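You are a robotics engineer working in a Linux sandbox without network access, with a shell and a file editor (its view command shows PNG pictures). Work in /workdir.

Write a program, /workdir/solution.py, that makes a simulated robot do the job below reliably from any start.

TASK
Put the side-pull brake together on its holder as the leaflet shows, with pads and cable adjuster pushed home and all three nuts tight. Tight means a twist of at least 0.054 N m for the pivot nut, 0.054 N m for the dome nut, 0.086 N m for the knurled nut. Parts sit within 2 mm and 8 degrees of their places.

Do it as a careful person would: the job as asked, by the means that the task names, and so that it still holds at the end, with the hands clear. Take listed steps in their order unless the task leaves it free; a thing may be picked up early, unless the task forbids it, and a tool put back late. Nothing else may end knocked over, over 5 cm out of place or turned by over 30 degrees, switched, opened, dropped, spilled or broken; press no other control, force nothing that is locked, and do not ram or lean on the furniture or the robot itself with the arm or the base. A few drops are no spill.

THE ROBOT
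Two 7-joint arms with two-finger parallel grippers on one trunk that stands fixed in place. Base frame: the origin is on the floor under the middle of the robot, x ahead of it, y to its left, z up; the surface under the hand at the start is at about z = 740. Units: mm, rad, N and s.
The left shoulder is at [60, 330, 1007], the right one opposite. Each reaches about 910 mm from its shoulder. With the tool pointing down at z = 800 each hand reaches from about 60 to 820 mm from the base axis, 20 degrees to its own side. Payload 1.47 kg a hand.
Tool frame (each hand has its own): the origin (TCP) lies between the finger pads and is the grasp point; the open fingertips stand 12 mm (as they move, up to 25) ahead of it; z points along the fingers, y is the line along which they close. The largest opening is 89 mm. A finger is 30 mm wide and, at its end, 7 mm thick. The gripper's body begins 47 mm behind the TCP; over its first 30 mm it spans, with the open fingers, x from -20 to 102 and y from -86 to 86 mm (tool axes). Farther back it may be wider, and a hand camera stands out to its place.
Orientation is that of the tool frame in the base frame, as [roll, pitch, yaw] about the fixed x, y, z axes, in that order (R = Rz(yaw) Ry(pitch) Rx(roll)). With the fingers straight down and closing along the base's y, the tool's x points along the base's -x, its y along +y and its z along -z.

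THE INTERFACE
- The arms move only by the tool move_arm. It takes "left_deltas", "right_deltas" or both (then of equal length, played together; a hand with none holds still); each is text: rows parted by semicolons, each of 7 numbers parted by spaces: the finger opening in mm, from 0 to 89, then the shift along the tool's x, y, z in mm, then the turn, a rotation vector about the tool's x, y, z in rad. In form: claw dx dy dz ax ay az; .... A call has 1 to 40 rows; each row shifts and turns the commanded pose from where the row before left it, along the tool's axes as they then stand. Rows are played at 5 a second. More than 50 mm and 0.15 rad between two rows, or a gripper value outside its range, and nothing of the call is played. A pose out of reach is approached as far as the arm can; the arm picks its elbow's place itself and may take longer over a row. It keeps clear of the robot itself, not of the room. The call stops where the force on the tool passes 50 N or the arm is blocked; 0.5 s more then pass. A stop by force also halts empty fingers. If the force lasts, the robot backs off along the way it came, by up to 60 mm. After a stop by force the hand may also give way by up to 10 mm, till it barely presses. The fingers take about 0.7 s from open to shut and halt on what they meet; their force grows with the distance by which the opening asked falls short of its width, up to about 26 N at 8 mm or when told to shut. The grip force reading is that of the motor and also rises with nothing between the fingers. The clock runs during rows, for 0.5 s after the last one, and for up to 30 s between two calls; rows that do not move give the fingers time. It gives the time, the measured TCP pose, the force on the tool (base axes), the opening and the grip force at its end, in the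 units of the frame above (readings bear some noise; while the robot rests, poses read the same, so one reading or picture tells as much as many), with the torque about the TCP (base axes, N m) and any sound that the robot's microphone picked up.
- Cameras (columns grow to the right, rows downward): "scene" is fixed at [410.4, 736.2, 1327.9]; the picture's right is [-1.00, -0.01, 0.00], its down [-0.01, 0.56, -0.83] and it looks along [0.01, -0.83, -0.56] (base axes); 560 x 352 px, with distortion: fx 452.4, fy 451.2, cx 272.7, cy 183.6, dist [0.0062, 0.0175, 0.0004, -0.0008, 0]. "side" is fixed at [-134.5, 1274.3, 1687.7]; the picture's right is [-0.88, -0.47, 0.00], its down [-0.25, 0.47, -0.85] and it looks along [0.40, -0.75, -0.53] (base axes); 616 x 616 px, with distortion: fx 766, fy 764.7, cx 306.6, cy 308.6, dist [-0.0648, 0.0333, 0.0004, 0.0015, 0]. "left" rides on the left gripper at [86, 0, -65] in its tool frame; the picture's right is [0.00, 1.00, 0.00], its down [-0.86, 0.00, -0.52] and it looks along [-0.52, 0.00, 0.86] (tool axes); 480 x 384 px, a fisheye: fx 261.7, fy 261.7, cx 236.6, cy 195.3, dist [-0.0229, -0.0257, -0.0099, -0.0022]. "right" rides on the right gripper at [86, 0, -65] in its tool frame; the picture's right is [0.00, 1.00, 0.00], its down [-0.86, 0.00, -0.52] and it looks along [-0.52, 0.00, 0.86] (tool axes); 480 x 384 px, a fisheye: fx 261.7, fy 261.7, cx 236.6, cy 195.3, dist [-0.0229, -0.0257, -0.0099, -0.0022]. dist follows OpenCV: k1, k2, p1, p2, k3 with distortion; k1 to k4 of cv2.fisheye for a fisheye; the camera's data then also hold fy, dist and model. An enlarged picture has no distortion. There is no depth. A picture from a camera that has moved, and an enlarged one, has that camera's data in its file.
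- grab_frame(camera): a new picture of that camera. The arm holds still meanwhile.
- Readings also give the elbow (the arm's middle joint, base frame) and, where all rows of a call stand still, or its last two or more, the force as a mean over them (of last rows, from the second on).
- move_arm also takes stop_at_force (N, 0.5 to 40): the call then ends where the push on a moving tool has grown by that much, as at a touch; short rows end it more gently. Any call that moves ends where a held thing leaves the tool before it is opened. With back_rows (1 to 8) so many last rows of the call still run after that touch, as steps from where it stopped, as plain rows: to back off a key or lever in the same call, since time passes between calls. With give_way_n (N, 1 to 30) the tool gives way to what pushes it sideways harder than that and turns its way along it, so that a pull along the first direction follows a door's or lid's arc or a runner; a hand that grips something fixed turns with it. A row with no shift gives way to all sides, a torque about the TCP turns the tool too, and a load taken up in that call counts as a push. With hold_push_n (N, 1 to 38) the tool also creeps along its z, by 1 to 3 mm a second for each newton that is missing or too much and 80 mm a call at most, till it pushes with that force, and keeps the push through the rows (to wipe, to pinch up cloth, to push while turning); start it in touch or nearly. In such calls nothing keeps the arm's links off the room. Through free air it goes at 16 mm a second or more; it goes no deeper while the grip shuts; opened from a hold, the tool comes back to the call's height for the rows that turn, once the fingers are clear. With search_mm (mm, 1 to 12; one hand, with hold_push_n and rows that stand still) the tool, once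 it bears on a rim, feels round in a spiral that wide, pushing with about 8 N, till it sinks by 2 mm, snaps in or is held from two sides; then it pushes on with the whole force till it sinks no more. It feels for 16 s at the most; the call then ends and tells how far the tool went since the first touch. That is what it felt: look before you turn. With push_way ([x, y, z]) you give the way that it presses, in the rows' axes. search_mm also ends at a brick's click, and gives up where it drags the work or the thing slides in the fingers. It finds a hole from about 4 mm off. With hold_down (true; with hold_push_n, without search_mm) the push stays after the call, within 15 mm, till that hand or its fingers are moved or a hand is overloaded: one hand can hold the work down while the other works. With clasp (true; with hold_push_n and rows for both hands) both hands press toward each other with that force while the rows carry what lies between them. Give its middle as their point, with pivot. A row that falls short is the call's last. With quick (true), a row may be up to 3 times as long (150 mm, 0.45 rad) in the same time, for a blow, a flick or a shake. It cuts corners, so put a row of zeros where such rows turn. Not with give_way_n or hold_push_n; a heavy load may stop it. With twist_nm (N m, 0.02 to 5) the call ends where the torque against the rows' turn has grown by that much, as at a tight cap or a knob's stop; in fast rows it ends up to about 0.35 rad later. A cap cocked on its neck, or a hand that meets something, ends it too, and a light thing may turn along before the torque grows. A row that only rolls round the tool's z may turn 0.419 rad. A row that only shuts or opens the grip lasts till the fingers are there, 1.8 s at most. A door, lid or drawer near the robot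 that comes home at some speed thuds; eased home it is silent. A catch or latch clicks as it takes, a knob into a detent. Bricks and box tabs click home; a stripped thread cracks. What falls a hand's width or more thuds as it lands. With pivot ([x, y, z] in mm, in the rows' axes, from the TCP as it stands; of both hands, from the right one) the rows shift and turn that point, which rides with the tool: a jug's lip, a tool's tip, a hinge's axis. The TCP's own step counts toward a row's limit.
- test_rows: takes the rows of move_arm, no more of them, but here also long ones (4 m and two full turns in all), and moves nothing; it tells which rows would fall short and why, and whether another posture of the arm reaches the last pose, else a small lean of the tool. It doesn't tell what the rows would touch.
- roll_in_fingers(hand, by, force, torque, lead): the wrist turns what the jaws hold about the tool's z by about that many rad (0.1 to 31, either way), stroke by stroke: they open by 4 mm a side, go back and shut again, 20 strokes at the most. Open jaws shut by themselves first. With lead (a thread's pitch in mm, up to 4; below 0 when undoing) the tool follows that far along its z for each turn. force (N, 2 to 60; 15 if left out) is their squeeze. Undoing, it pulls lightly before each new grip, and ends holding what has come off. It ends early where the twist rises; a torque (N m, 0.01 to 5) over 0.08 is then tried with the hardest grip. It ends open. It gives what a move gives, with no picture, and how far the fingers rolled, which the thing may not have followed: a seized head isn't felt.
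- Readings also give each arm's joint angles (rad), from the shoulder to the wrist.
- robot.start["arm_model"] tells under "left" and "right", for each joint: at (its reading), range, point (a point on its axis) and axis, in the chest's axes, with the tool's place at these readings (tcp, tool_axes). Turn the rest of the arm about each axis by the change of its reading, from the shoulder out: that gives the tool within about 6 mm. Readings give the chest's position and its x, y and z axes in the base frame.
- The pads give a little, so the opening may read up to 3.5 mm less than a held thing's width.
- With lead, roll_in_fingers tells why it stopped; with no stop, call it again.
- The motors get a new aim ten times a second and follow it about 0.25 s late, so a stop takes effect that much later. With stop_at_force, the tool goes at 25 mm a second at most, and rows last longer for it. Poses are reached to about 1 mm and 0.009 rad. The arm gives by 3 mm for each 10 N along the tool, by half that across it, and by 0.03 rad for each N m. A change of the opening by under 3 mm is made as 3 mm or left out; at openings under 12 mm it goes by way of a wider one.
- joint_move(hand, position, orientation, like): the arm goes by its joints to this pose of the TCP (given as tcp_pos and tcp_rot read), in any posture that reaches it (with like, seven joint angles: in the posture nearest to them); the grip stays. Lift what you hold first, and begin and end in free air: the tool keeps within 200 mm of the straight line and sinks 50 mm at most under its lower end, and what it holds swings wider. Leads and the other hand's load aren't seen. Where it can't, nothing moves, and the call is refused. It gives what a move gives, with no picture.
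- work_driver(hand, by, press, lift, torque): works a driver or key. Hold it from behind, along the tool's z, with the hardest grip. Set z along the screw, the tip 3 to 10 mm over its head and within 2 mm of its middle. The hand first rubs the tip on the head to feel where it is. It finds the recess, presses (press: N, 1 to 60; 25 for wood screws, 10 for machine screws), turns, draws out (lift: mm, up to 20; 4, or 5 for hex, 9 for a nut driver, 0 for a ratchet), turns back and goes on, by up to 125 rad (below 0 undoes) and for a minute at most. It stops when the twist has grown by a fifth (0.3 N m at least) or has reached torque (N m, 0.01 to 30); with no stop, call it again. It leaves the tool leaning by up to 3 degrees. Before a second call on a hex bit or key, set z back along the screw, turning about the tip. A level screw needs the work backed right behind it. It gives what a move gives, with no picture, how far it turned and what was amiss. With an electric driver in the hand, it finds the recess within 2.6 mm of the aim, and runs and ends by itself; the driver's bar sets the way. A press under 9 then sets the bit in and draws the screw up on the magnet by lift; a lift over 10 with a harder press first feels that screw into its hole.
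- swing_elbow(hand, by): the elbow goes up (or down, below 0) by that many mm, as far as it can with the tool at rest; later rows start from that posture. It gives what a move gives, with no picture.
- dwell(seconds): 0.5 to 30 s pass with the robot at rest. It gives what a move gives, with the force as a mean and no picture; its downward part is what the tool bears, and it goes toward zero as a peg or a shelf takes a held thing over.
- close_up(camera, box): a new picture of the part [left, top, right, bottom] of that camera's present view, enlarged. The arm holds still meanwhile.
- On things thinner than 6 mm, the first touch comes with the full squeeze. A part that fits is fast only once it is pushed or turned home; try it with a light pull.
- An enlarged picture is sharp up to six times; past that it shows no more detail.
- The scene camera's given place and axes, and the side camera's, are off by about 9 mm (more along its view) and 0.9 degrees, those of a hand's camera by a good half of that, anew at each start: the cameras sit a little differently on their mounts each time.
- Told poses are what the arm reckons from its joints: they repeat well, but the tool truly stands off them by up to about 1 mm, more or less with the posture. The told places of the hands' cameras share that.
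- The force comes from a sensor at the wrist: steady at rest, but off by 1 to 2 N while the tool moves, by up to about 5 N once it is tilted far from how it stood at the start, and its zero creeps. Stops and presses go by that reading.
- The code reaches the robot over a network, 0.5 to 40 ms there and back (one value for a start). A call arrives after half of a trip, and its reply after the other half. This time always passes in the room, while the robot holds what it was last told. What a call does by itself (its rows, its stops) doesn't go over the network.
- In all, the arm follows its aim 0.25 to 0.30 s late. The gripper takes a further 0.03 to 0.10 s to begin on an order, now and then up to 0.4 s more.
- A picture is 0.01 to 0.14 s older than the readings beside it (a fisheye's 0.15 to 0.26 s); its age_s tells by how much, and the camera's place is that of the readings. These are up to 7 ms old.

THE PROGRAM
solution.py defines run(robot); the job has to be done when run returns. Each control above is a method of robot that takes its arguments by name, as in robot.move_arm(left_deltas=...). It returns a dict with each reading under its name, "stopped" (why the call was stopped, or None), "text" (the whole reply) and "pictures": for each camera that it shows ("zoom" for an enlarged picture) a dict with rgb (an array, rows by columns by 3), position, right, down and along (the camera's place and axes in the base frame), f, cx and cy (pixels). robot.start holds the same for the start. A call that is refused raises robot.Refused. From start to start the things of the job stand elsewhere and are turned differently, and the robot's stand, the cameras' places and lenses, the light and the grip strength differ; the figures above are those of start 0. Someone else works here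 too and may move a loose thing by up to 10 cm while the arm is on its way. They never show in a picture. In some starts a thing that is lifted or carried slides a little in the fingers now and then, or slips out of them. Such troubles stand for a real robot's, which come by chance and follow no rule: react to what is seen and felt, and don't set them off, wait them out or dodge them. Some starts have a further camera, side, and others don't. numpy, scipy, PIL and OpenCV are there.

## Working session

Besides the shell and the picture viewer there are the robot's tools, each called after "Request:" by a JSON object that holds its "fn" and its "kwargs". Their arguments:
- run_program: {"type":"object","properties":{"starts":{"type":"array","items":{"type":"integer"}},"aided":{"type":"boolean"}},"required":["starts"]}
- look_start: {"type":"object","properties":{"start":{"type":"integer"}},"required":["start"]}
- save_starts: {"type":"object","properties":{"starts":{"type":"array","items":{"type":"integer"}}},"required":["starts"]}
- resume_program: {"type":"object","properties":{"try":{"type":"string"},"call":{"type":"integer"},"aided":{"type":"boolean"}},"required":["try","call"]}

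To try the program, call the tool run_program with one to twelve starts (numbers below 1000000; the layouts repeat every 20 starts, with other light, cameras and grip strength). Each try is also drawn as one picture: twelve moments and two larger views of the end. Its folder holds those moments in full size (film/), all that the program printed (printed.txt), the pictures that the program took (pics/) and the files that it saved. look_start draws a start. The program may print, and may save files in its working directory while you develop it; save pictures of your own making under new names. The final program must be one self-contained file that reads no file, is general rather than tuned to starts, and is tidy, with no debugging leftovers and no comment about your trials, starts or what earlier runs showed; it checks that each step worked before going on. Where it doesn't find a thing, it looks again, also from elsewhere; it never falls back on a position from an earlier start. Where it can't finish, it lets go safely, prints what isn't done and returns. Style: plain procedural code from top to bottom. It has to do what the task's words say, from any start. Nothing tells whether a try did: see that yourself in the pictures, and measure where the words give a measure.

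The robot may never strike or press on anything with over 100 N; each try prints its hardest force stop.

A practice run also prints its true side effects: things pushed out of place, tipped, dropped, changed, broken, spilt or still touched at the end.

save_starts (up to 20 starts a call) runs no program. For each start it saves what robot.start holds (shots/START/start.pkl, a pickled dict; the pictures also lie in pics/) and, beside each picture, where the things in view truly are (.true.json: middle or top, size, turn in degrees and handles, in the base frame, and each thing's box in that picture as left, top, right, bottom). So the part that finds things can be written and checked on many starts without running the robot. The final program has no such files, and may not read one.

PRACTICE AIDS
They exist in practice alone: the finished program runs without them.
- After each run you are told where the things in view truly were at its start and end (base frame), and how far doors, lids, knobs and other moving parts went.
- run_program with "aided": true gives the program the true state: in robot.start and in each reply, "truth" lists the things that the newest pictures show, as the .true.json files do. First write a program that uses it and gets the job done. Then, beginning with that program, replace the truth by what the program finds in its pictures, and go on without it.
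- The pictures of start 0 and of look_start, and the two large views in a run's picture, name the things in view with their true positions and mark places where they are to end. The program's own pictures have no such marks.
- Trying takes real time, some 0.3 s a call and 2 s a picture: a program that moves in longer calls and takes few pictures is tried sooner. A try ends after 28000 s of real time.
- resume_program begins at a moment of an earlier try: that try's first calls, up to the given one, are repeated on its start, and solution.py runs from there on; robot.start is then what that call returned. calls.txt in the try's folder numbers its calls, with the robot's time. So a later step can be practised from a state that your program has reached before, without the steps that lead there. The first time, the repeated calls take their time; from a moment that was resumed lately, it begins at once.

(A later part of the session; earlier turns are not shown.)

```bash
cd /workdir && cat src/c_models.py src/d_motion.py
```

```text
# ---------------------------------------------------------------- the things of the job
# Site frame: its origin is where the pivot bolt's axis meets the board's top, x points from the rim block to the
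# bolt, z up. A part's frame has its origin under the middle of its hole and stands as the site frame does once
# the part is fitted. All in mm.

PLATE_TOP, BOLT_TOP, SHOE_TOP, STUD_TOP, BOARD_THICK = 18.0, 60.0, 18.0, 17.0, 9.0
PLATE = (-75, 47, -62, 74)
BOARD = (-180, 100, -245, 245)
STUD = (-4.3, 56.5)
SHOE_X, SHOE_BACK = -52.2, 23.8
ALONG_X = turn(Y, np.pi / 2)
BARREL = shift(36.0, 56.5, 2.8) @ ALONG_X
PEGS = {"first brass washer": (-15, 125), "nylon washer": (-15, 170), "second brass washer": (-15, 215),
        "cable washer": (-75, 125), "dome nut": (-75, 170), "pivot nut": (-75, 215), "return spring": (60, 140)}
PEG_TOP = 8.0
CRADLE = shift(-140.5, 215, 6.5)


def holder_shape():
    """The plate, the pivot bolt, the arms' rests, the rim block with its foot, the shoes' stops, the spring's pins."""
    x0, x1, y0, y1 = PLATE
    plate = np.array([box(x0 + bevel, x1 - bevel, y0 + bevel, y1 - bevel, z, z)[0]
                      for bevel, z in ((2.2, 0), (0, 2.2), (0, 16.55), (1.45, PLATE_TOP))])
    shape = [plate, lathe([(2.9, PLATE_TOP), (2.9, 58.95), (2.0, BOLT_TOP)]),
             post(-0.55, 42.15, 3.55, PLATE_TOP, 33.9), post(27.5, 34.1, 3.55, PLATE_TOP, 41.9),
             box(-59.8, -44.3, -9, 9, 19, 43.1), box(-60.15, -44.1, -17.05, 17.05, PLATE_TOP, 19)]
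    for s in (-1, 1):
        shape.append(lathe([(2.2, PLATE_TOP), (2.2, 23.7), (1.8, 24.6)], shift(-52.1, s * 30.05), 16))
        shape.append(lathe([(1.8, PLATE_TOP), (1.8, 30), (1.4, 31)], shift(-26.15, s * 16.5), 16))
    return shape


def rack_shape():
    """The pegs, stands and sockets on the board."""
    shape = [post(x, y, 4.5 if "nut" in name else 6, 0, PEG_TOP, 12) for name, (x, y) in PEGS.items()]
    for x, y, top, lever in ((65, -185.5, 16, (-0.5, 42.2)), (-66, -185.5, 24, (27.5, 34.2))):
        shape += [post(x, y, 7.5, 0, top, 12), post(x, y, 2.5, top, top + 4, 12),
                  post(x + lever[0], y + lever[1], 3.5, 0, top, 12)]
    for y in (95, 150):
        shape.append(box(-151, -129, y - 11.5, y + 11.5, 0, 8))
    return shape + [box(-140.5, -127.5, y, y + 2.5, 0, 3.5) for y in (206, 221.5)]


def shoe_shape(s, top):
    """The pad's shoe with the lug and nut behind it; s is the side of the rim that it is on."""
    shape = [box(SHOE_X - 8.1, SHOE_X + 8.1, *sorted((s * SHOE_BACK, s * 26)), top - 34, top),
             box(-60, -43.3, *sorted((s * 26, s * 30.3)), -0.6, 6.5),
             lathe([(4.1, 30.3), (4.1, 34.6)], shift(SHOE_X, 0, 3) @ turn(X, -s * np.pi / 2), 6, np.pi / 6)]
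    for k in (-1, 1):
        wall = [(8.2, SHOE_BACK), (6.7, 17.55), (4.7, 17.55), (6.15, SHOE_BACK)]
        shape.append(prism([(SHOE_X + k * x, s * y) for x, y in wall], top - 34, top))
    return shape


def ring(radius, height, hole, bevel=0.0, n=24):
    profile = [(radius, 0), (radius, height)]
    if bevel:
        profile = [(radius - bevel, 0), (radius, 1.45 * bevel), (radius, height - 1.45 * bevel), (radius - bevel, height)]
    return mesh([lathe(profile, n=n)], [(shift(z=height), hole), (turn(X, np.pi), hole)])


BOW = np.array([(-1.5, 5.1, 3, 6.5, 3.0), (-7.6, 19.4, 3, 6.5, 2.95), (-20.3, 31.0, 3, 5.8, 2.7),
                (-35.3, 32.4, 3, 5.0, 2.4), (-45.8, 28.1, 3, 4.0, 2.6)])
RED_BARS = [BOW * (1, -1, 1, 1, 1), np.array([(-0.2, 5.2, 3, 6.45, 2.85), (1.65, 21.3, 3, 6.05, 2.85),
                                              (0.35, 36.8, 3, 5.65, 2.6), (-3.4, 54, 3, 5.4, 2.6)])]
SILVER_BARS = [BOW, np.array([(3.3, 2.8, 3, 6.6, 3.0), (17.9, 16.4, 3, 6.05, 2.9), (27.1, 33.8, 3, 5.7, 2.6),
                              (30.2, 52, 2.8, 5.2, 2.65)])]
WIRE = np.array([(x, y, 3, 0.8, 0.8) for x, y in ((2.7, 6.9), (8.6, 12.6), (11, 19.4), (7.9, 26.2), (1.6, 27.9),
                                                   (-5.8, 25.1), (-14.5, 21.9), (-22.5, 21), (-30.8, 21))])
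HUB, HUB_HOLES = post(0, 0, 8.95, 0.1, 5.8), [(shift(z=5.8), 3.3), (turn(X, np.pi), 3.3)]

HOLDER = mesh(holder_shape())
RACK = mesh(rack_shape())
SLAB = mesh([box(*BOARD, -BOARD_THICK, -1.5)])
RED = [HUB, post(*STUD, 7.5, 0.1, 6), tube(RED_BARS[0]), tube(RED_BARS[1], 6)]
SILVER = [HUB, lathe([(6.75, -12), (6.75, 0)], BARREL), tube(SILVER_BARS[0]), tube(SILVER_BARS[1], 6)]
MODELS = {
    "spacer": ring(8.95, 8, 3.5, 0.3),
    "spring": mesh([post(0, 0, 7.9, 0, 6), tube(WIRE, 12, 6), tube(WIRE * (1, -1, 1, 1, 1), 12, 6)],
                   [(shift(z=6), 3.5), (turn(X, np.pi), 3.5)]),
    "brass": ring(8.25, 2, 3.4),
    "nylon": ring(8.4, 2, 3.3),
    "steel": ring(7.35, 2, 3.3),
    "red": mesh(RED + [lathe([(2.95, 6), (2.95, 15.9), (2.0, STUD_TOP)], shift(*STUD), 16)]
                + shoe_shape(-1, SHOE_TOP), HUB_HOLES),
    "silver": mesh(SILVER + shoe_shape(1, SHOE_TOP - 8),
                   HUB_HOLES + [(BARREL, 3.7), (BARREL @ shift(z=-12) @ turn(X, np.pi), 3.7)]),
    "nut": ring(5.8, 5, 3.25, n=6),
    "dome": mesh([lathe([(5.8, 0), (5.8, 5)], n=6),
                  lathe([(4.7, 5), (4.7, 6.3), (4.3, 8.1), (3.3, 9.6), (1.8, 10.65), (0.3, 11)], n=16)],
                 [(turn(X, np.pi), 3.25)]),
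    "knurled": ring(7.9, 8, 3.3, 0.55),
    "pad": mesh([box(-6.5, 0.5, -4.5, 4.5, 0, 42), prism([(0.5, -4.5), (6.5, -6), (6.5, 6), (0.5, 4.5)], 0, 42)]),
    "adjuster": mesh([lathe([(6.45, 0), (6.45, 13)], ALONG_X), lathe([(2, -17.8), (2.8, -16.9), (2.8, 0)], ALONG_X, 16)]),
}
MODELS["pad"]["edges"] = mesh([prism([(-6.5, -4.5), (0.5, -4.5), (6.5, -6), (6.5, 6), (0.5, 4.5), (-6.5, 4.5)], 0, 42)])["edges"]
COLOURS = {"spacer": "black", "spring": "black", "nut": "black", "pad": "black", "red": "red", "brass": "brass",
           "knurled": "brass", "adjuster": "brass", "nylon": "grey", "steel": "grey", "silver": "grey", "dome": "grey"}
for kind, model in MODELS.items():
    model["points"] = np.concatenate([loft.reshape(-1, 3) for loft in model["shape"]])
    model["middle"] = (model["points"].min(0) + model["points"].max(0)) / 2
    model["radius"] = np.linalg.norm(model["points"] - model["middle"], axis=1).max()
    model["painted"] = {"red": RED, "spring": model["shape"][:1]}.get(kind, model["shape"])


def resting_turns(kind, upset=False):
    """The ways in which a part may lie; with upset, the rarer ones."""
    def spin(T, span, step):
        return [turn(Z, np.radians(a)) @ T for a in np.arange(0, span, step)]

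    upright, side = np.eye(4), turn(X, np.pi / 2)
    if kind in ("red", "silver"):
        rings = ((62, 12), (95, 14), (128, 12), (158, 7), (180, 1)) if upset else ((0, 1), (15, 6), (30, 12))
        return [T for lean, n in rings for a in np.arange(n) * 2 * np.pi / n
                for T in spin(turn((np.cos(a), np.sin(a), 0), np.radians(lean)), 360, 15)]
    if kind == "pad":
        return (spin(upright, 360, 10) + spin(side @ turn(Z, -0.115), 360, 10)
                + spin(turn(Y, np.pi / 2), 180, 10) + spin(turn(Y, -np.pi / 2), 180, 10))
    if kind == "spring":
        return spin(upright, 360, 15)
    if kind == "adjuster":
        return [ALONG_X] + spin(upright, 360, 10)
    lying = spin(side, 360 if kind == "dome" else 180, 15) + spin(turn(X, 0.8), 360, 30)
    return lying + (spin(upright, 60, 15) if kind in ("nut", "dome") else [upright])


def floor_at(points):
    """The height of the table, the board or the holder's plate under points."""
    x, y = points[..., 0], points[..., 1]
    level = np.full(x.shape, -BOARD_THICK)
    for (x0, x1, y0, y1), top in ((BOARD, 0), (PLATE, PLATE_TOP)):
        level = np.where((x >= x0) & (x <= x1) & (y >= y0) & (y <= y1), top, level)
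    return level


# ---------------------------------------------------------------- the hand

DOWN = frame(R=np.diag([-1.0, 1.0, -1.0]))
LENS = frame((86.5, 0, -65), np.c_[Y, unit((-0.8557, 0, -0.5175)), unit((-0.5175, 0, 0.8557))])


def tip(opening):
    """How far the fingertips stand ahead of the TCP."""
    return -30.4 + np.sqrt(55.0 ** 2 - (opening / 2 - 8.7) ** 2)


def finger_model(opening):
    """Both fingers with their pads, in the tool's frame."""
    shape = []
    for half, end, near, far in ((15.5, tip(opening), 2.2, 7.25), (14.65, tip(opening) - 1.05, 0.15, 2.2)):
        corner = [(half - 2.2 + 2.2 * np.cos(a), end - 2.2 + 2.2 * np.sin(a)) for a in (0, np.pi / 4, np.pi / 2)]
        plate = [(half, end - 38)] + corner + [(-x, z) for x, z in corner[::-1]] + [(-half, end - 38)]
        shape += [prism(plate, s * (opening / 2 + near), s * (opening / 2 + far), turn(X, np.pi / 2)) for s in (-1, 1)]
    return mesh(shape)


def knuckle_model(opening):
    """Blocks that hold the linkage behind the fingertips and the gripper's body."""
    shape = [box(-40, 24, -60, 60, -90, -45)]
    for s in (-1, 1):
        shape.append(box(-13, 13, *sorted((s * (opening / 2 + 7), s * (opening / 2 + 16))), -40, tip(opening) - 11))
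        shape.append(box(-17, 17, *sorted((s * (opening / 2 - 1), s * (opening / 2 + 42))), -60, tip(opening) - 27))
    return mesh(shape)


def hand_boxes(opening):
    """The room that the hand takes: middles and half sizes of boxes in the tool's frame."""
    w, t = opening / 2, tip(opening)
    spans = [(-20, 22, -58, 58, -75, -46), (-42, 42, -62, 62, -260, -75), (40, 106, -19, 19, -125, -48)]
    for s in (-1, 1):
        for x, near, far, z0, z1 in ((15.3, 0, 7.3, t - 13, t), (15.3, 0, 13, t - 30, t - 13),
                                     (15.3, 0, 22, t - 45, t - 30), (17, 0, 42, -62, t - 45)):
            spans.append((-x, x, *sorted((s * (w + near), s * (w + far))), z0, z1))
    spans = np.array(spans, float).reshape(-1, 3, 2)
    return spans.mean(2), np.diff(spans, axis=2)[..., 0] / 2


# ---------------------------------------------------------------- moving

class Trouble(Exception):
    """A step did not go as planned; it is looked at again and retried."""


world = SimpleNamespace(robot=None, reply=None, hands=[], parts=[], busy=None)
HOVER = 32.0


def note(*words):
    print(*words)


def new_hand(name):
    side = 1 if name == "left" else -1
    hand = SimpleNamespace(name=name, side=side, lens=np.eye(4), mount=LENS, bias=np.eye(4), site=None,
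                           opening=89.0, held=None, board=None)
    hand.aim = tool(hand)
    return hand


def read(hand, what):
    return world.reply[f"{hand.name}_{what}"]


def told_tool(hand):
    return frame(read(hand, "tcp_pos"), Rotation.from_euler("xyz", read(hand, "tcp_rot")).as_matrix())


def tool(hand):
    """Where the tool is, in the same reckoning as the hand's camera."""
    T = told_tool(hand)
    return frame(T[:3, 3] + hand.bias[:3, 3], hand.bias[:3, :3] @ T[:3, :3])


def width(hand):
    return read(hand, "gripper_width")


def stance(position, yaw, way=-Z):
    """A tool frame: turned by yaw from the pose with the camera toward the robot, then leaned to point along way."""
    return shift(*position) @ swing(-Z, way) @ turn(Z, yaw) @ DOWN


def yaw_of(hand, T):
    """The yaw of a tool frame, counted within the range that this hand's wrist can go through."""
    yaw = heading(-(swing(T[:3, 2], -Z) @ T)[:3, 0])
    return hand.side * (2.5 + wrap(hand.side * yaw - 2.5))


def line(hand, start, goal, step, swivel):
    """Frames from start to goal, at most step mm and swivel rad apart."""
    yaws = yaw_of(hand, start), yaw_of(hand, goal)
    lean = np.arccos(np.clip(start[:3, 2] @ goal[:3, 2], -1, 1))
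    n = int(np.ceil(max(np.linalg.norm(goal[:3, 3] - start[:3, 3]) / step,
                        (abs(yaws[1] - yaws[0]) + lean) / swivel) - 1e-6))
    return [stance(start[:3, 3] + s * (goal[:3, 3] - start[:3, 3]), yaws[0] + s * (yaws[1] - yaws[0]),
                   start[:3, 2] + s * (goal[:3, 2] - start[:3, 2])) for s in np.arange(1, n + 1) / n]


def as_rows(hand, frames):
    """The rows that lead through frames, and the commanded pose after each."""
    rows, aims, aim = [], [], hand.aim
    for T in frames:
        step = inv(aim) @ T
        row = np.r_[step[:3, 3].round(1), rotvec(step).round(3)]
        aim = aim @ nudge(row)
        rows.append(" ".join(f"{v:.3f}" for v in (hand.opening, *row)))
        aims.append(aim)
    return rows, aims


def path(hand, goals, step, swivel):
    frames = [hand.aim]
    for goal in goals:
        frames += line(hand, frames[-1], goal, step, swivel)
    return frames[1:]


def reachable(hand, goals):
    frames = path(hand, goals, 400, 0.8) or [hand.aim]
    try:
        reply = world.robot.test_rows(**{f"{hand.name}_deltas": ";".join(as_rows(hand, frames)[0])})
    except world.robot.Refused:
        return False
    return "every row is in reach" in reply["text"]


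def play(hand, frames, **options):
    """Plays frames; returns why the arm stopped early, or None."""
    for first in range(0, len(frames), 40):
        rows, aims = as_rows(hand, frames[first:first + 40])
        start = hand.aim
        world.reply = world.robot.move_arm(**{f"{hand.name}_deltas": ";".join(rows)}, **options)
        stopped, now = world.reply["stopped"], tool(hand)
        hand.aim = aims[-1]
        miss = now[:3, 3] - hand.aim[:3, 3]
        if stopped and "stop_at_force" in options and np.abs(rotvec(inv(start) @ hand.aim)).max() < 0.02:
            way = unit(hand.aim[:3, 3] - start[:3, 3])
            hand.aim = shift(*way * (miss @ way)) @ hand.aim
        elif stopped or "hold_push_n" in options:
            hand.aim = now
        elif np.linalg.norm(miss) > 8 or np.linalg.norm(rotvec(inv(now) @ hand.aim)) > 0.06:
            hand.aim = now
            return "the arm fell short"
        elif np.linalg.norm(read(hand, "ft_force")) < 2.5 and len(set(rows)) > 1:
            hand.aim = hand.aim @ nudge(0.3 * np.r_[(inv(hand.aim) @ now)[:3, 3], rotvec(inv(hand.aim) @ now)])
        if stopped:
            return stopped
    return None


def move(hand, *goals, step=40.0):
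    """Goes through goals in free air and comes to rest."""
    frames = path(hand, goals, step, 0.14)
    stopped = play(hand, frames + frames[-1:] * 2)
    if stopped:
        raise Trouble(stopped)


def set_fingers(hand, opening):
    rows = 3 + int(abs(opening - width(hand)) / 25)
    hand.opening = float(np.clip(opening, 0, 89))
    return play(hand, [hand.aim] * rows)


def raised(T, dz):
    return shift(z=dz) @ T


def route(hand, start, goal):
    """Goals that lead from start up, over everything on the board and down to goal."""
    level = hand.site[2, 3] + 140
    return [raised(T, max(level - T[2, 3], 0)) for T in (start, goal)] + [goal]


def park(hand):
    """Takes a hand up and off to its own side."""
    move(hand, raised(hand.aim, max(940 - hand.aim[2, 3], 0)), stance((330, hand.side * 470, 1000), hand.side))


def take_turn(hand):
    """Gives the room over the board to one hand."""
    if world.busy not in (None, hand):
        park(world.busy)
    world.busy = hand
```

```bash
cd /workdir && cat src/e_look.py src/f_find.py
```

```text
# ---------------------------------------------------------------- looking

def camera(hand):
    return tool(hand) @ hand.mount


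def picture(hand, window):
    """An enlarged picture of a window of the hand's camera; also brings the tool's reading in line with it."""
    shot = world.robot.close_up(camera=hand.name, box=[float(v) for v in window])["pictures"]["zoom"]
    u, _, v = np.linalg.svd(np.c_[shot["right"], shot["down"], shot["along"]])
    view = {key: shot[key] for key in ("rgb", "f", "cx", "cy")}
    view.update(told=frame(shot["position"], u @ v), opening=width(hand))
    view["cam"] = view["told"] @ hand.lens
    view["tool"] = view["cam"] @ inv(hand.mount)
    before, told = tool(hand), told_tool(hand)
    hand.bias = frame(view["tool"][:3, 3] - told[:3, 3], view["tool"][:3, :3] @ told[:3, :3].T)
    hand.aim = tool(hand) @ inv(before) @ hand.aim
    return view


def look(hand, point, half):
    """An enlarged picture of about half mm to each side of a point."""
    lens = world.robot.start["pictures"][hand.name]
    at = apply(inv(camera(hand)), point)
    angle = np.arctan2(np.hypot(at[0], at[1]), at[2])
    radius = lens["f"] * angle * (1 + lens["dist"][0] * angle ** 2 + lens["dist"][1] * angle ** 4)
    rows, columns = lens["rgb"].shape[:2]
    reach = float(np.clip(lens["f"] * half / np.linalg.norm(at), 36, rows / 2 - 20))
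    u, v = np.clip(unit(at[:2]) * radius + (lens["cx"], lens["cy"]), reach, (columns - reach, rows - reach))
    return picture(hand, (u - reach, v - reach, u + reach, v + reach))


def own_fingers(hand, view):
    """The hand's fingers as covers for outline."""
    if "fingers" not in view:
        view["fingers"] = [finger_model(view["opening"]), knuckle_model(view["opening"])]
        for model in view["fingers"]:
            model["slack"] = -0.5
    return [(model, inv(hand.mount)) for model in view["fingers"]]


def vantage(hand, point, yaw, distance, lean=0.0, above=0.25):
    """The tool frame from which the camera sees point at this distance, a little clear of the fingers."""
    T = turn(Z, yaw) @ turn(Y, lean) @ DOWN
    return shift(*point - apply(T @ hand.mount, distance * unit((0, -above, 1)))) @ T


def go_look(hand, point, half, distance=220.0, yaws=(0, 0.8, 1.6, 2.4, 3.1), above=0.25):
    """Takes the open hand to the first vantage in reach and looks at a point of the site; None if there is none."""
    take_turn(hand)
    point = apply(hand.site, point)
    for lean in (0.0, -0.25):
        for yaw in yaws:
            goals = route(hand, hand.aim, vantage(hand, point, hand.side * yaw, distance, lean, above))
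            if reachable(hand, goals):
                move(hand, goals[0])
                hand.opening = 89.0
                move(hand, *goals[1:])
                return look(hand, point, half)
    return None


def chroma(rgb):
    """Lightness, red over green and green over blue, as logarithms."""
    c = np.log(cv2.GaussianBlur(rgb.astype(np.float32), (0, 0), 1.0) + 12)
    return np.stack([c.mean(2), c[..., 0] - c[..., 1], c[..., 1] - c[..., 2]], -1)


def spot_holder(view, top):
    """The middle and the heading of the blue plate in a wide view, or None."""
    c = chroma(view["rgb"])
    blue = cv2.morphologyEx((c[..., 1] + c[..., 2] < -0.25).astype(np.uint8), cv2.MORPH_OPEN, np.ones((3, 3)))
    best = None
    for contour in cv2.findContours(blue, cv2.RETR_EXTERNAL, cv2.CHAIN_APPROX_NONE)[0]:
        points = on_level(view, contour[:, 0], top)[:, :2].astype(np.float32)
        middle, size, angle = cv2.minAreaRect(points)
        misfit = abs(min(size) - 126) + abs(max(size) - 138) + 100 * (1 - cv2.contourArea(points) / max(np.prod(size), 1))
        if misfit < 45 and (best is None or misfit < best[0]):
            best = misfit, np.array(middle), np.radians(angle + (90 if size[0] > size[1] else 0))
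    return best and best[1:]


def find_site(hand):
    """Roughly where the holder stands, looked for from above."""
    board_top = 740 + BOARD_THICK
    for x, y in ((400, 60), (320, 160), (480, 160), (400, -80)):
        move(hand, stance((x, hand.side * y, 1020), 0))
        seen = spot_holder(picture(hand, (60, 5, 415, 360)), board_top + PLATE_TOP)
        if seen is None:
            continue
        view = look(hand, (*seen[0], board_top + PLATE_TOP), 105)
        tries = []
        for angle in seen[1] + np.arange(4) * np.pi / 2:
            S = shift(*seen[0], board_top) @ turn(Z, angle) @ shift(14, -6)
            q, quality = fit(lambda q: [(view, HOLDER, inv(view["cam"]) @ S @ nudge(q), own_fingers(hand, view))],
                             np.zeros(6), (8, 8, 8, 0.01, 0.01, 0.05), (40, 30, 20, 14, 9, 6, 4, 3))
            tries.append((quality, S @ shift(*q[:3]) @ turn(Z, q[5])))
        quality, S = max(tries, key=lambda t: t[0])
        if quality > 0.55:
            return S, view
    raise Trouble("the holder was not found")


def calibrate(hand):
    """Finds how the camera really sits on the hand, from the holder seen all round and from the fingers."""
    take_turn(hand)
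    S, first = find_site(hand)
    middle = apply(S, (-14, 6, 25))
    holder_views, finger_views = [first], []
    for yaw, distance, opening in ((0, 210, 89), (1.5, 260, 60), (3.0, 210, 30)):
        goal = vantage(hand, middle, hand.side * yaw, distance)
        if reachable(hand, [goal]):
            hand.opening = opening
            move(hand, goal)
            holder_views.append(look(hand, middle, 90))
            finger_views.append(look(hand, apply(tool(hand), (0, 0, tip(opening))), 18 + opening / 2))
    if len(finger_views) < 2:
        raise Trouble("the holder could not be seen from all round")
    fingers = [(finger_model(v["opening"]), knuckle_model(v["opening"])) for v in finger_views]

    # The parameters: the camera's error (6), the site's (4), the fingers' (3) and that of each posture (3 each).
    def holder_sights(q):
        site = S @ shift(*q[6:9]) @ turn(Z, q[9])
        return [(v, HOLDER, inv(shift(*error) @ v["told"] @ nudge(q[:6])) @ site, own_fingers(hand, v))
                for v, error in zip(holder_views, q[13:].reshape(-1, 3))]

    def finger_sights(q):
        T = inv(shift(*q[10:13]) @ LENS @ nudge(q[:6]))
        return [(v, f, T, [(k, T)]) for v, (f, k) in zip(finger_views, fingers)]

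    spread = np.r_[8, 8, 8, 0.01, 0.01, 0.01, 10, 10, 10, 0.02, 1.5, 0.5, 1.5, np.full(3 * len(holder_views), 0.3)]
    q, _ = fit(holder_sights, 0 * spread, spread, (60, 45, 30, 20, 14, 9, 6), 8)
    # Turning about the upright leaves the camera's height on the hand open; only the fingers show it.
    higher = np.zeros(len(q))
    higher[:3], higher[8] = -LENS[2, :3], 1
    tries = [fit(lambda h: finger_sights(q + h * higher), [start], [4], (14, 9, 6), 8) for start in range(-32, 33, 4)]
    q = q + max(tries, key=lambda t: t[1])[0] * higher
    hand.mount = LENS @ nudge(q[:6])
    q, quality = fit(lambda q: holder_sights(q) + finger_sights(q), q, spread, (16, 11, 7, 5, 3, 3), 6)
    quality = min(quality, fit(finger_sights, q, 1e-3 * spread, (3,))[1])
    note("calibrated", hand.name, len(holder_views), (q[:13] * np.r_[1, 1, 1, 1e3, 1e3, 1e3, 1, 1, 1, 1e3, 1, 1, 1]).round(1), round(quality, 2), (S @ shift(*q[6:9]))[:3, 3].round(2))
    if quality < 0.35:
        raise Trouble("the camera could not be calibrated")
    hand.lens, hand.mount = nudge(q[:6]), shift(*q[10:13]) @ LENS @ nudge(q[:6])
    hand.site = S @ shift(*q[6:9]) @ turn(Z, q[9])
    grid = np.mgrid[-170:91:10, -230:231:10, 0:1].reshape(3, -1).T
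    grid = apply(hand.site, grid[np.abs(grid[:, :2] - (-14, 6)).max(1) > 85])
    samples = []
    for view in holder_views + [look(hand, middle, 130)]:
        uv = pixels(dict(view, cam=view["told"] @ hand.lens), grid).astype(int)
        uv = uv[((uv >= 0) & (uv < view["rgb"].shape[1::-1])).all(1)]
        samples.append(chroma(view["rgb"])[uv[:, 1], uv[:, 0]])
    hand.board = np.median(np.concatenate(samples), 0)


# ---------------------------------------------------------------- finding parts

def ramp(value, none, full):
    return np.clip((value - none) / (full - none), 0, 1)


def likeness(hand, view, colour):
    """How much each pixel looks like a colour, judged against the board's colour."""
    if colour not in view:
        light, red, yellow = np.moveaxis(chroma(view["rgb"]) - hand.board, 2, 0)
        warm = red + yellow
        not_blue = ramp(warm, -0.85, -0.68)
        if colour == "red":
            share = ramp(red - 0.5 * yellow, 0.25, 0.5)
        elif colour == "brass":
            share = ramp(yellow - 0.5 * np.abs(red), 0.04, 0.22)
        elif colour == "grey":
            share = ramp(warm, -0.12, -0.32) * not_blue * ramp(red, 0.1, 0) * ramp(light, -0.45, -0.05)
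        else:
            share = np.minimum(ramp(warm, -0.05, -0.22) * not_blue * ramp(light, -0.1, -0.35),
                               ramp(-light / 0.35 - warm / 0.2, 2.1, 4.0))
        view[colour] = share.astype(np.float32)
    return view[colour]


def site_in(hand, view):
    return inv(view["cam"]) @ hand.site


def paint(canvas, view, shape, T, scale=1.0, corner=(0, 0)):
    """Fills the silhouette of a shape whose frame in the camera's frame is T."""
    for loft in shape:
        seen = apply(T, loft)
        if seen[..., 2].min() > 10:
            uv = np.round((project(view, seen) - corner) * scale * 8).astype(np.int32)
            for k in range(len(uv) - 1):
                cv2.fillConvexPoly(canvas, cv2.convexHull(uv[k:k + 2].reshape(-1, 2)), 1, cv2.LINE_8, 3)
    return canvas


def covers(hand, view, part, near, radius):
    """The things that may hide a part: the fingers, the holder and the parts within radius of a place."""
    C = site_in(hand, view)
    things = [(HOLDER, np.eye(4))] * bool(np.abs(near[:2] - (-14, 6)).max() < 70 + radius)
    things += [(p.model, p.pose) for p in world.parts if p is not part and p.pose is not None
               and np.linalg.norm(centre(p.model, p.pose) - near) < p.model["radius"] + radius]
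    return own_fingers(hand, view) + [(model, C @ T) for model, T in things]


def centre(model, T):
    return apply(T, model["middle"])


def unexplained(hand, view, colour, known):
    """The likeness of a colour, without the known things."""
    mask = np.zeros(view["rgb"].shape[:2], np.uint8)
    for model, T in known:
        shape = model["shape"][1:] if model is HOLDER else model["shape"]
        paint(mask, view, shape, T)
    return likeness(hand, view, colour) * (1 - cv2.dilate(mask, np.ones((5, 5))))


def contrast_mask(inside, border):
    """Weights that give the mean within a silhouette less the mean just around it."""
    around = cv2.dilate(inside, cv2.getStructuringElement(cv2.MORPH_ELLIPSE, (2 * border + 1,) * 2)) - inside
    return (inside / max(inside.sum(), 1) - around / max(around.sum(), 1)).astype(np.float32)


def refine(hand, part, pose, views, spread, reaches=(8, 5, 3, 3), colour=None):
    """Fits a part's pose on the site to views; spread is along and about the site's axes."""
    middle = centre(part.model, pose)
    known = [covers(hand, view, part, middle, part.model["radius"] + 40) + [(SLAB, site_in(hand, view))]
             for view in views]

    def moved(q):
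        return shift(*middle) @ nudge(q) @ shift(*-middle) @ pose

    q, quality = fit(lambda q: [(v, part.model, site_in(hand, v) @ moved(q), k) for v, k in zip(views, known)],
                     np.zeros(6), spread, reaches, 7 if colour else 4, colour)
    return moved(q), quality


def colour_match(hand, part, pose, views):
    """How well a part's silhouette stands out in its colour, from about 0 to 1."""
    scores = []
    for view in views:
        T = site_in(hand, view) @ pose
        inside = paint(np.zeros(view["rgb"].shape[:2], np.uint8), view, part.model["painted"], T)
        weights = contrast_mask(inside, int(2 * view["f"] / np.linalg.norm(T[:3, 3])) + 1)
        known = covers(hand, view, part, centre(part.model, pose), part.model["radius"] + 40)
        scores.append((weights * unexplained(hand, view, COLOURS[part.kind], known)).sum())
    return float(np.mean(scores))


def judge(hand, part, pose, views, spread, reaches=(12, 8, 5, 3, 3)):
    """A fitted pose and a score of how well both the edges and the colour agree with it."""
    pose, quality = refine(hand, part, pose, views, spread, reaches)
    return pose, np.sqrt(quality * max(colour_match(hand, part, pose, views), 0))


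def rough_poses(hand, part, views, guess, upset):
    """The best places near guess for each way in which a part may lie, best first."""
    model = part.model
    pitch, reach = model["radius"] / 20, 14 + model["radius"] / 3
    top = 50 if floor_at(guess) > 0 else 17
    steps = np.arange(-reach, reach, max(pitch, 1.0))
    grid = np.stack(np.meshgrid(guess[0] + steps, guess[1] + steps, np.arange(-10, top, max(pitch, 1.5))), -1)
    grid = grid.reshape(-1, 3)
    foot = np.r_[guess[:2], floor_at(guess)]
    poses = []
    for T in resting_turns(part.kind, upset):
        low = apply(T, model["points"])[:, 2].min()
        poses.append(shift(*foot - np.r_[centre(model, T)[:2], low]) @ T)
    maps = []
    for view in views:
        C = site_in(hand, view)
        scale = np.linalg.norm(apply(C, foot)) / view["f"] / pitch
        offsets = np.round((project(view, apply(C, grid)) - project(view, apply(C, foot))) * scale).astype(int)
        first = offsets.min(0)
        corner = project(view, apply(C, foot + Z * min(model["radius"], 16))) - 36 / scale
        share = unexplained(hand, view, COLOURS[part.kind], covers(hand, view, part, foot, model["radius"] + 70))
        share = cv2.GaussianBlur(share, (0, 0), 0.4 / scale)
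        crop = cv2.warpAffine(share, np.c_[np.eye(2) * scale, -corner * scale - first],
                              [int(n) for n in offsets.max(0) - first + 72])
        maps.append((view, C, scale, corner, crop, offsets - first))
    found = []
    for T in poses:
        total = 0
        for view, C, scale, corner, crop, offsets in maps:
            inside = paint(np.zeros((72, 72), np.uint8), view, model["painted"], C @ T, scale, corner)
            total = total + cv2.matchTemplate(crop, contrast_mask(inside, 3), cv2.TM_CCORR)[offsets[:, 1], offsets[:, 0]]
        found.append((total.max() / len(views), shift(*grid[total.argmax()] - foot) @ T))
    return sorted(found, key=lambda f: -f[0])


def recognise(hand, part, views, guess, upset=False):
    """The likeliest pose of a part near guess, and a score that is over about 0.45 where it is the part."""
    best, tried = (0.0, None), []
    for rough, pose in rough_poses(hand, part, views, guess, upset):
        face = 0 if part.kind in ARMS else tuple(pose[2, :3].round(1))
        if rough < 0.15 or tried.count(face) >= {"spring": 24, "red": 8, "silver": 8}.get(part.kind, 3):
            continue
        tried.append(face)
        if part.kind in ARMS:
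            pose, _ = refine(hand, part, pose, views, (4, 4, 4, 0.2, 0.2, 0.2), (26, 18, 12, 8), COLOURS[part.kind])
        pose, score = judge(hand, part, pose, views, (3, 3, 3, 0.12, 0.12, 0.15), (14, 10, 7, 5, 3, 3))
        best = max(best, (score, pose), key=lambda b: b[0])
    return best


def settled(hand, part, pose, views):
    """A pose that is nearly upright on one of the site's levels, made exactly so and fitted again."""
    pose = righted(part.kind, pose)
    middle = centre(part.model, pose)
    levels = np.unique(floor_at(middle + [(0, 0, 0), (5, 0, 0), (-5, 0, 0), (0, 5, 0), (0, -5, 0)]))
    if any(np.linalg.norm(middle[:2] - peg) < 14 for peg in PEGS.values()):
        levels = np.r_[levels, PEG_TOP]
    flat = shift(*middle) @ swing(pose[:3, 2], Z) @ shift(*-middle) @ pose
    rise = levels - apply(flat, part.model["points"])[:, 2].min()
    rise = rise[np.abs(rise).argmin()]
    if part.kind in ARMS or tilt(pose) > (0.06 if part.kind == "pad" else 0.14) or abs(rise) > 3.5:
        return pose
    return refine(hand, part, raised(flat, rise), views, (2, 2, 1e-3, 1e-5, 1e-5, 0.05))[0]


def inspect(hand, place, half):
    """Two close views of a place from different sides."""
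    views = [go_look(hand, place, half, 220, yaws, 0.1) for yaws in ((0, 0.5, 3.1), (1.9, 1.5, 2.4, 1.1))]
    return [view for view in views if view is not None]


def blobs(hand, view, colour, radius):
    """Places (strength, point) where something of a colour and about this radius lies that isn't known yet."""
    known = covers(hand, view, None, np.zeros(3), 1000)
    per_mm = view["f"] / (view["cam"][2, 3] - hand.site[2, 3])

    def disc(mm):
        return cv2.getStructuringElement(cv2.MORPH_ELLIPSE, (int(mm * per_mm) | 1,) * 2)

    share = cv2.morphologyEx(unexplained(hand, view, colour, known), cv2.MORPH_OPEN, disc(2.5))
    share = share - cv2.morphologyEx(likeness(hand, view, colour), cv2.MORPH_OPEN, disc(28))
    size = min(0.45 * radius, 17)
    share = cv2.GaussianBlur(np.maximum(share, 0), (0, 0), size * per_mm) * max(size / 8, 1)
    peaks = np.argwhere((share >= cv2.dilate(share, disc(3 * size))) & (share > 0.12))
    points = apply(inv(hand.site), on_level(view, peaks[:, ::-1], hand.site[2, 3] + 5))
    return [(share[v, u] * (0.4 if p[0] > BOARD[1] + 28 else 1), p) for (v, u), p in zip(peaks, points)
            if BOARD[0] - 68 < p[0] < BOARD[1] + 140 and 8 < min(u, v) and max(u, v) < len(share) - 8]


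def nearest_hand(place):
    y = apply(world.hands[0].site, place)[1]
    return max(world.hands, key=lambda hand: hand.side * y + 40 * (hand is world.busy))


def examine(hand, wanted, place, upset):
    """Looks closely at a place and takes note of the wanted part that lies there, if one does."""
    views = inspect(hand, place, max(part.model["radius"] for part in wanted) + 30)
    if len(views) < 2:
        return None
    kinds = {part.kind: part for part in reversed(wanted)}
    results = [(*recognise(hand, part, views, place), part) for part in kinds.values()]
    if upset:
        results += [(*recognise(hand, part, views, place, True), part) for part in kinds.values() if part.kind in ARMS]
    score, pose, part = max(results, key=lambda r: r[0])
    note("examined", place.round(), [(r[2].kind, round(r[0], 2)) for r in results])
    if score < 0.42:
        return None
    part.pose, part.views = settled(hand, part, pose, views), (hand, views)
    return part


def search(hand, places, wanted, yaws=(0, 0.8, 1.6, 2.4, 3.1), upset=False):
    """Surveys places with a hand and looks closely at whatever might be one of the wanted parts."""
    views = [view for view in (go_look(hand, place, 135, 340, yaws, 0.3) for place in places) if view is not None]
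    for colour in ("red", "grey", "black", "brass"):
        seen = []
        while len(seen) < 5 and (missing := [p for p in wanted if p.pose is None and COLOURS[p.kind] == colour]):
            found = [blob for view in views for radius in {min(p.model["radius"], 12) if p.kind not in ARMS else 60
                                                            for p in missing}
                     for blob in blobs(hand, view, colour, radius)]
            found = [(s, p) for s, p in found if s > (0.12 if upset else 0.25)
                     and hand.side * apply(hand.site, p)[1] > -70 and all(np.linalg.norm(p - q) > 14 for q in seen)]
            if not found:
                break
            seen.append(max(found, key=lambda blob: blob[0])[1])
            examine(hand, missing, seen[-1], upset)
```

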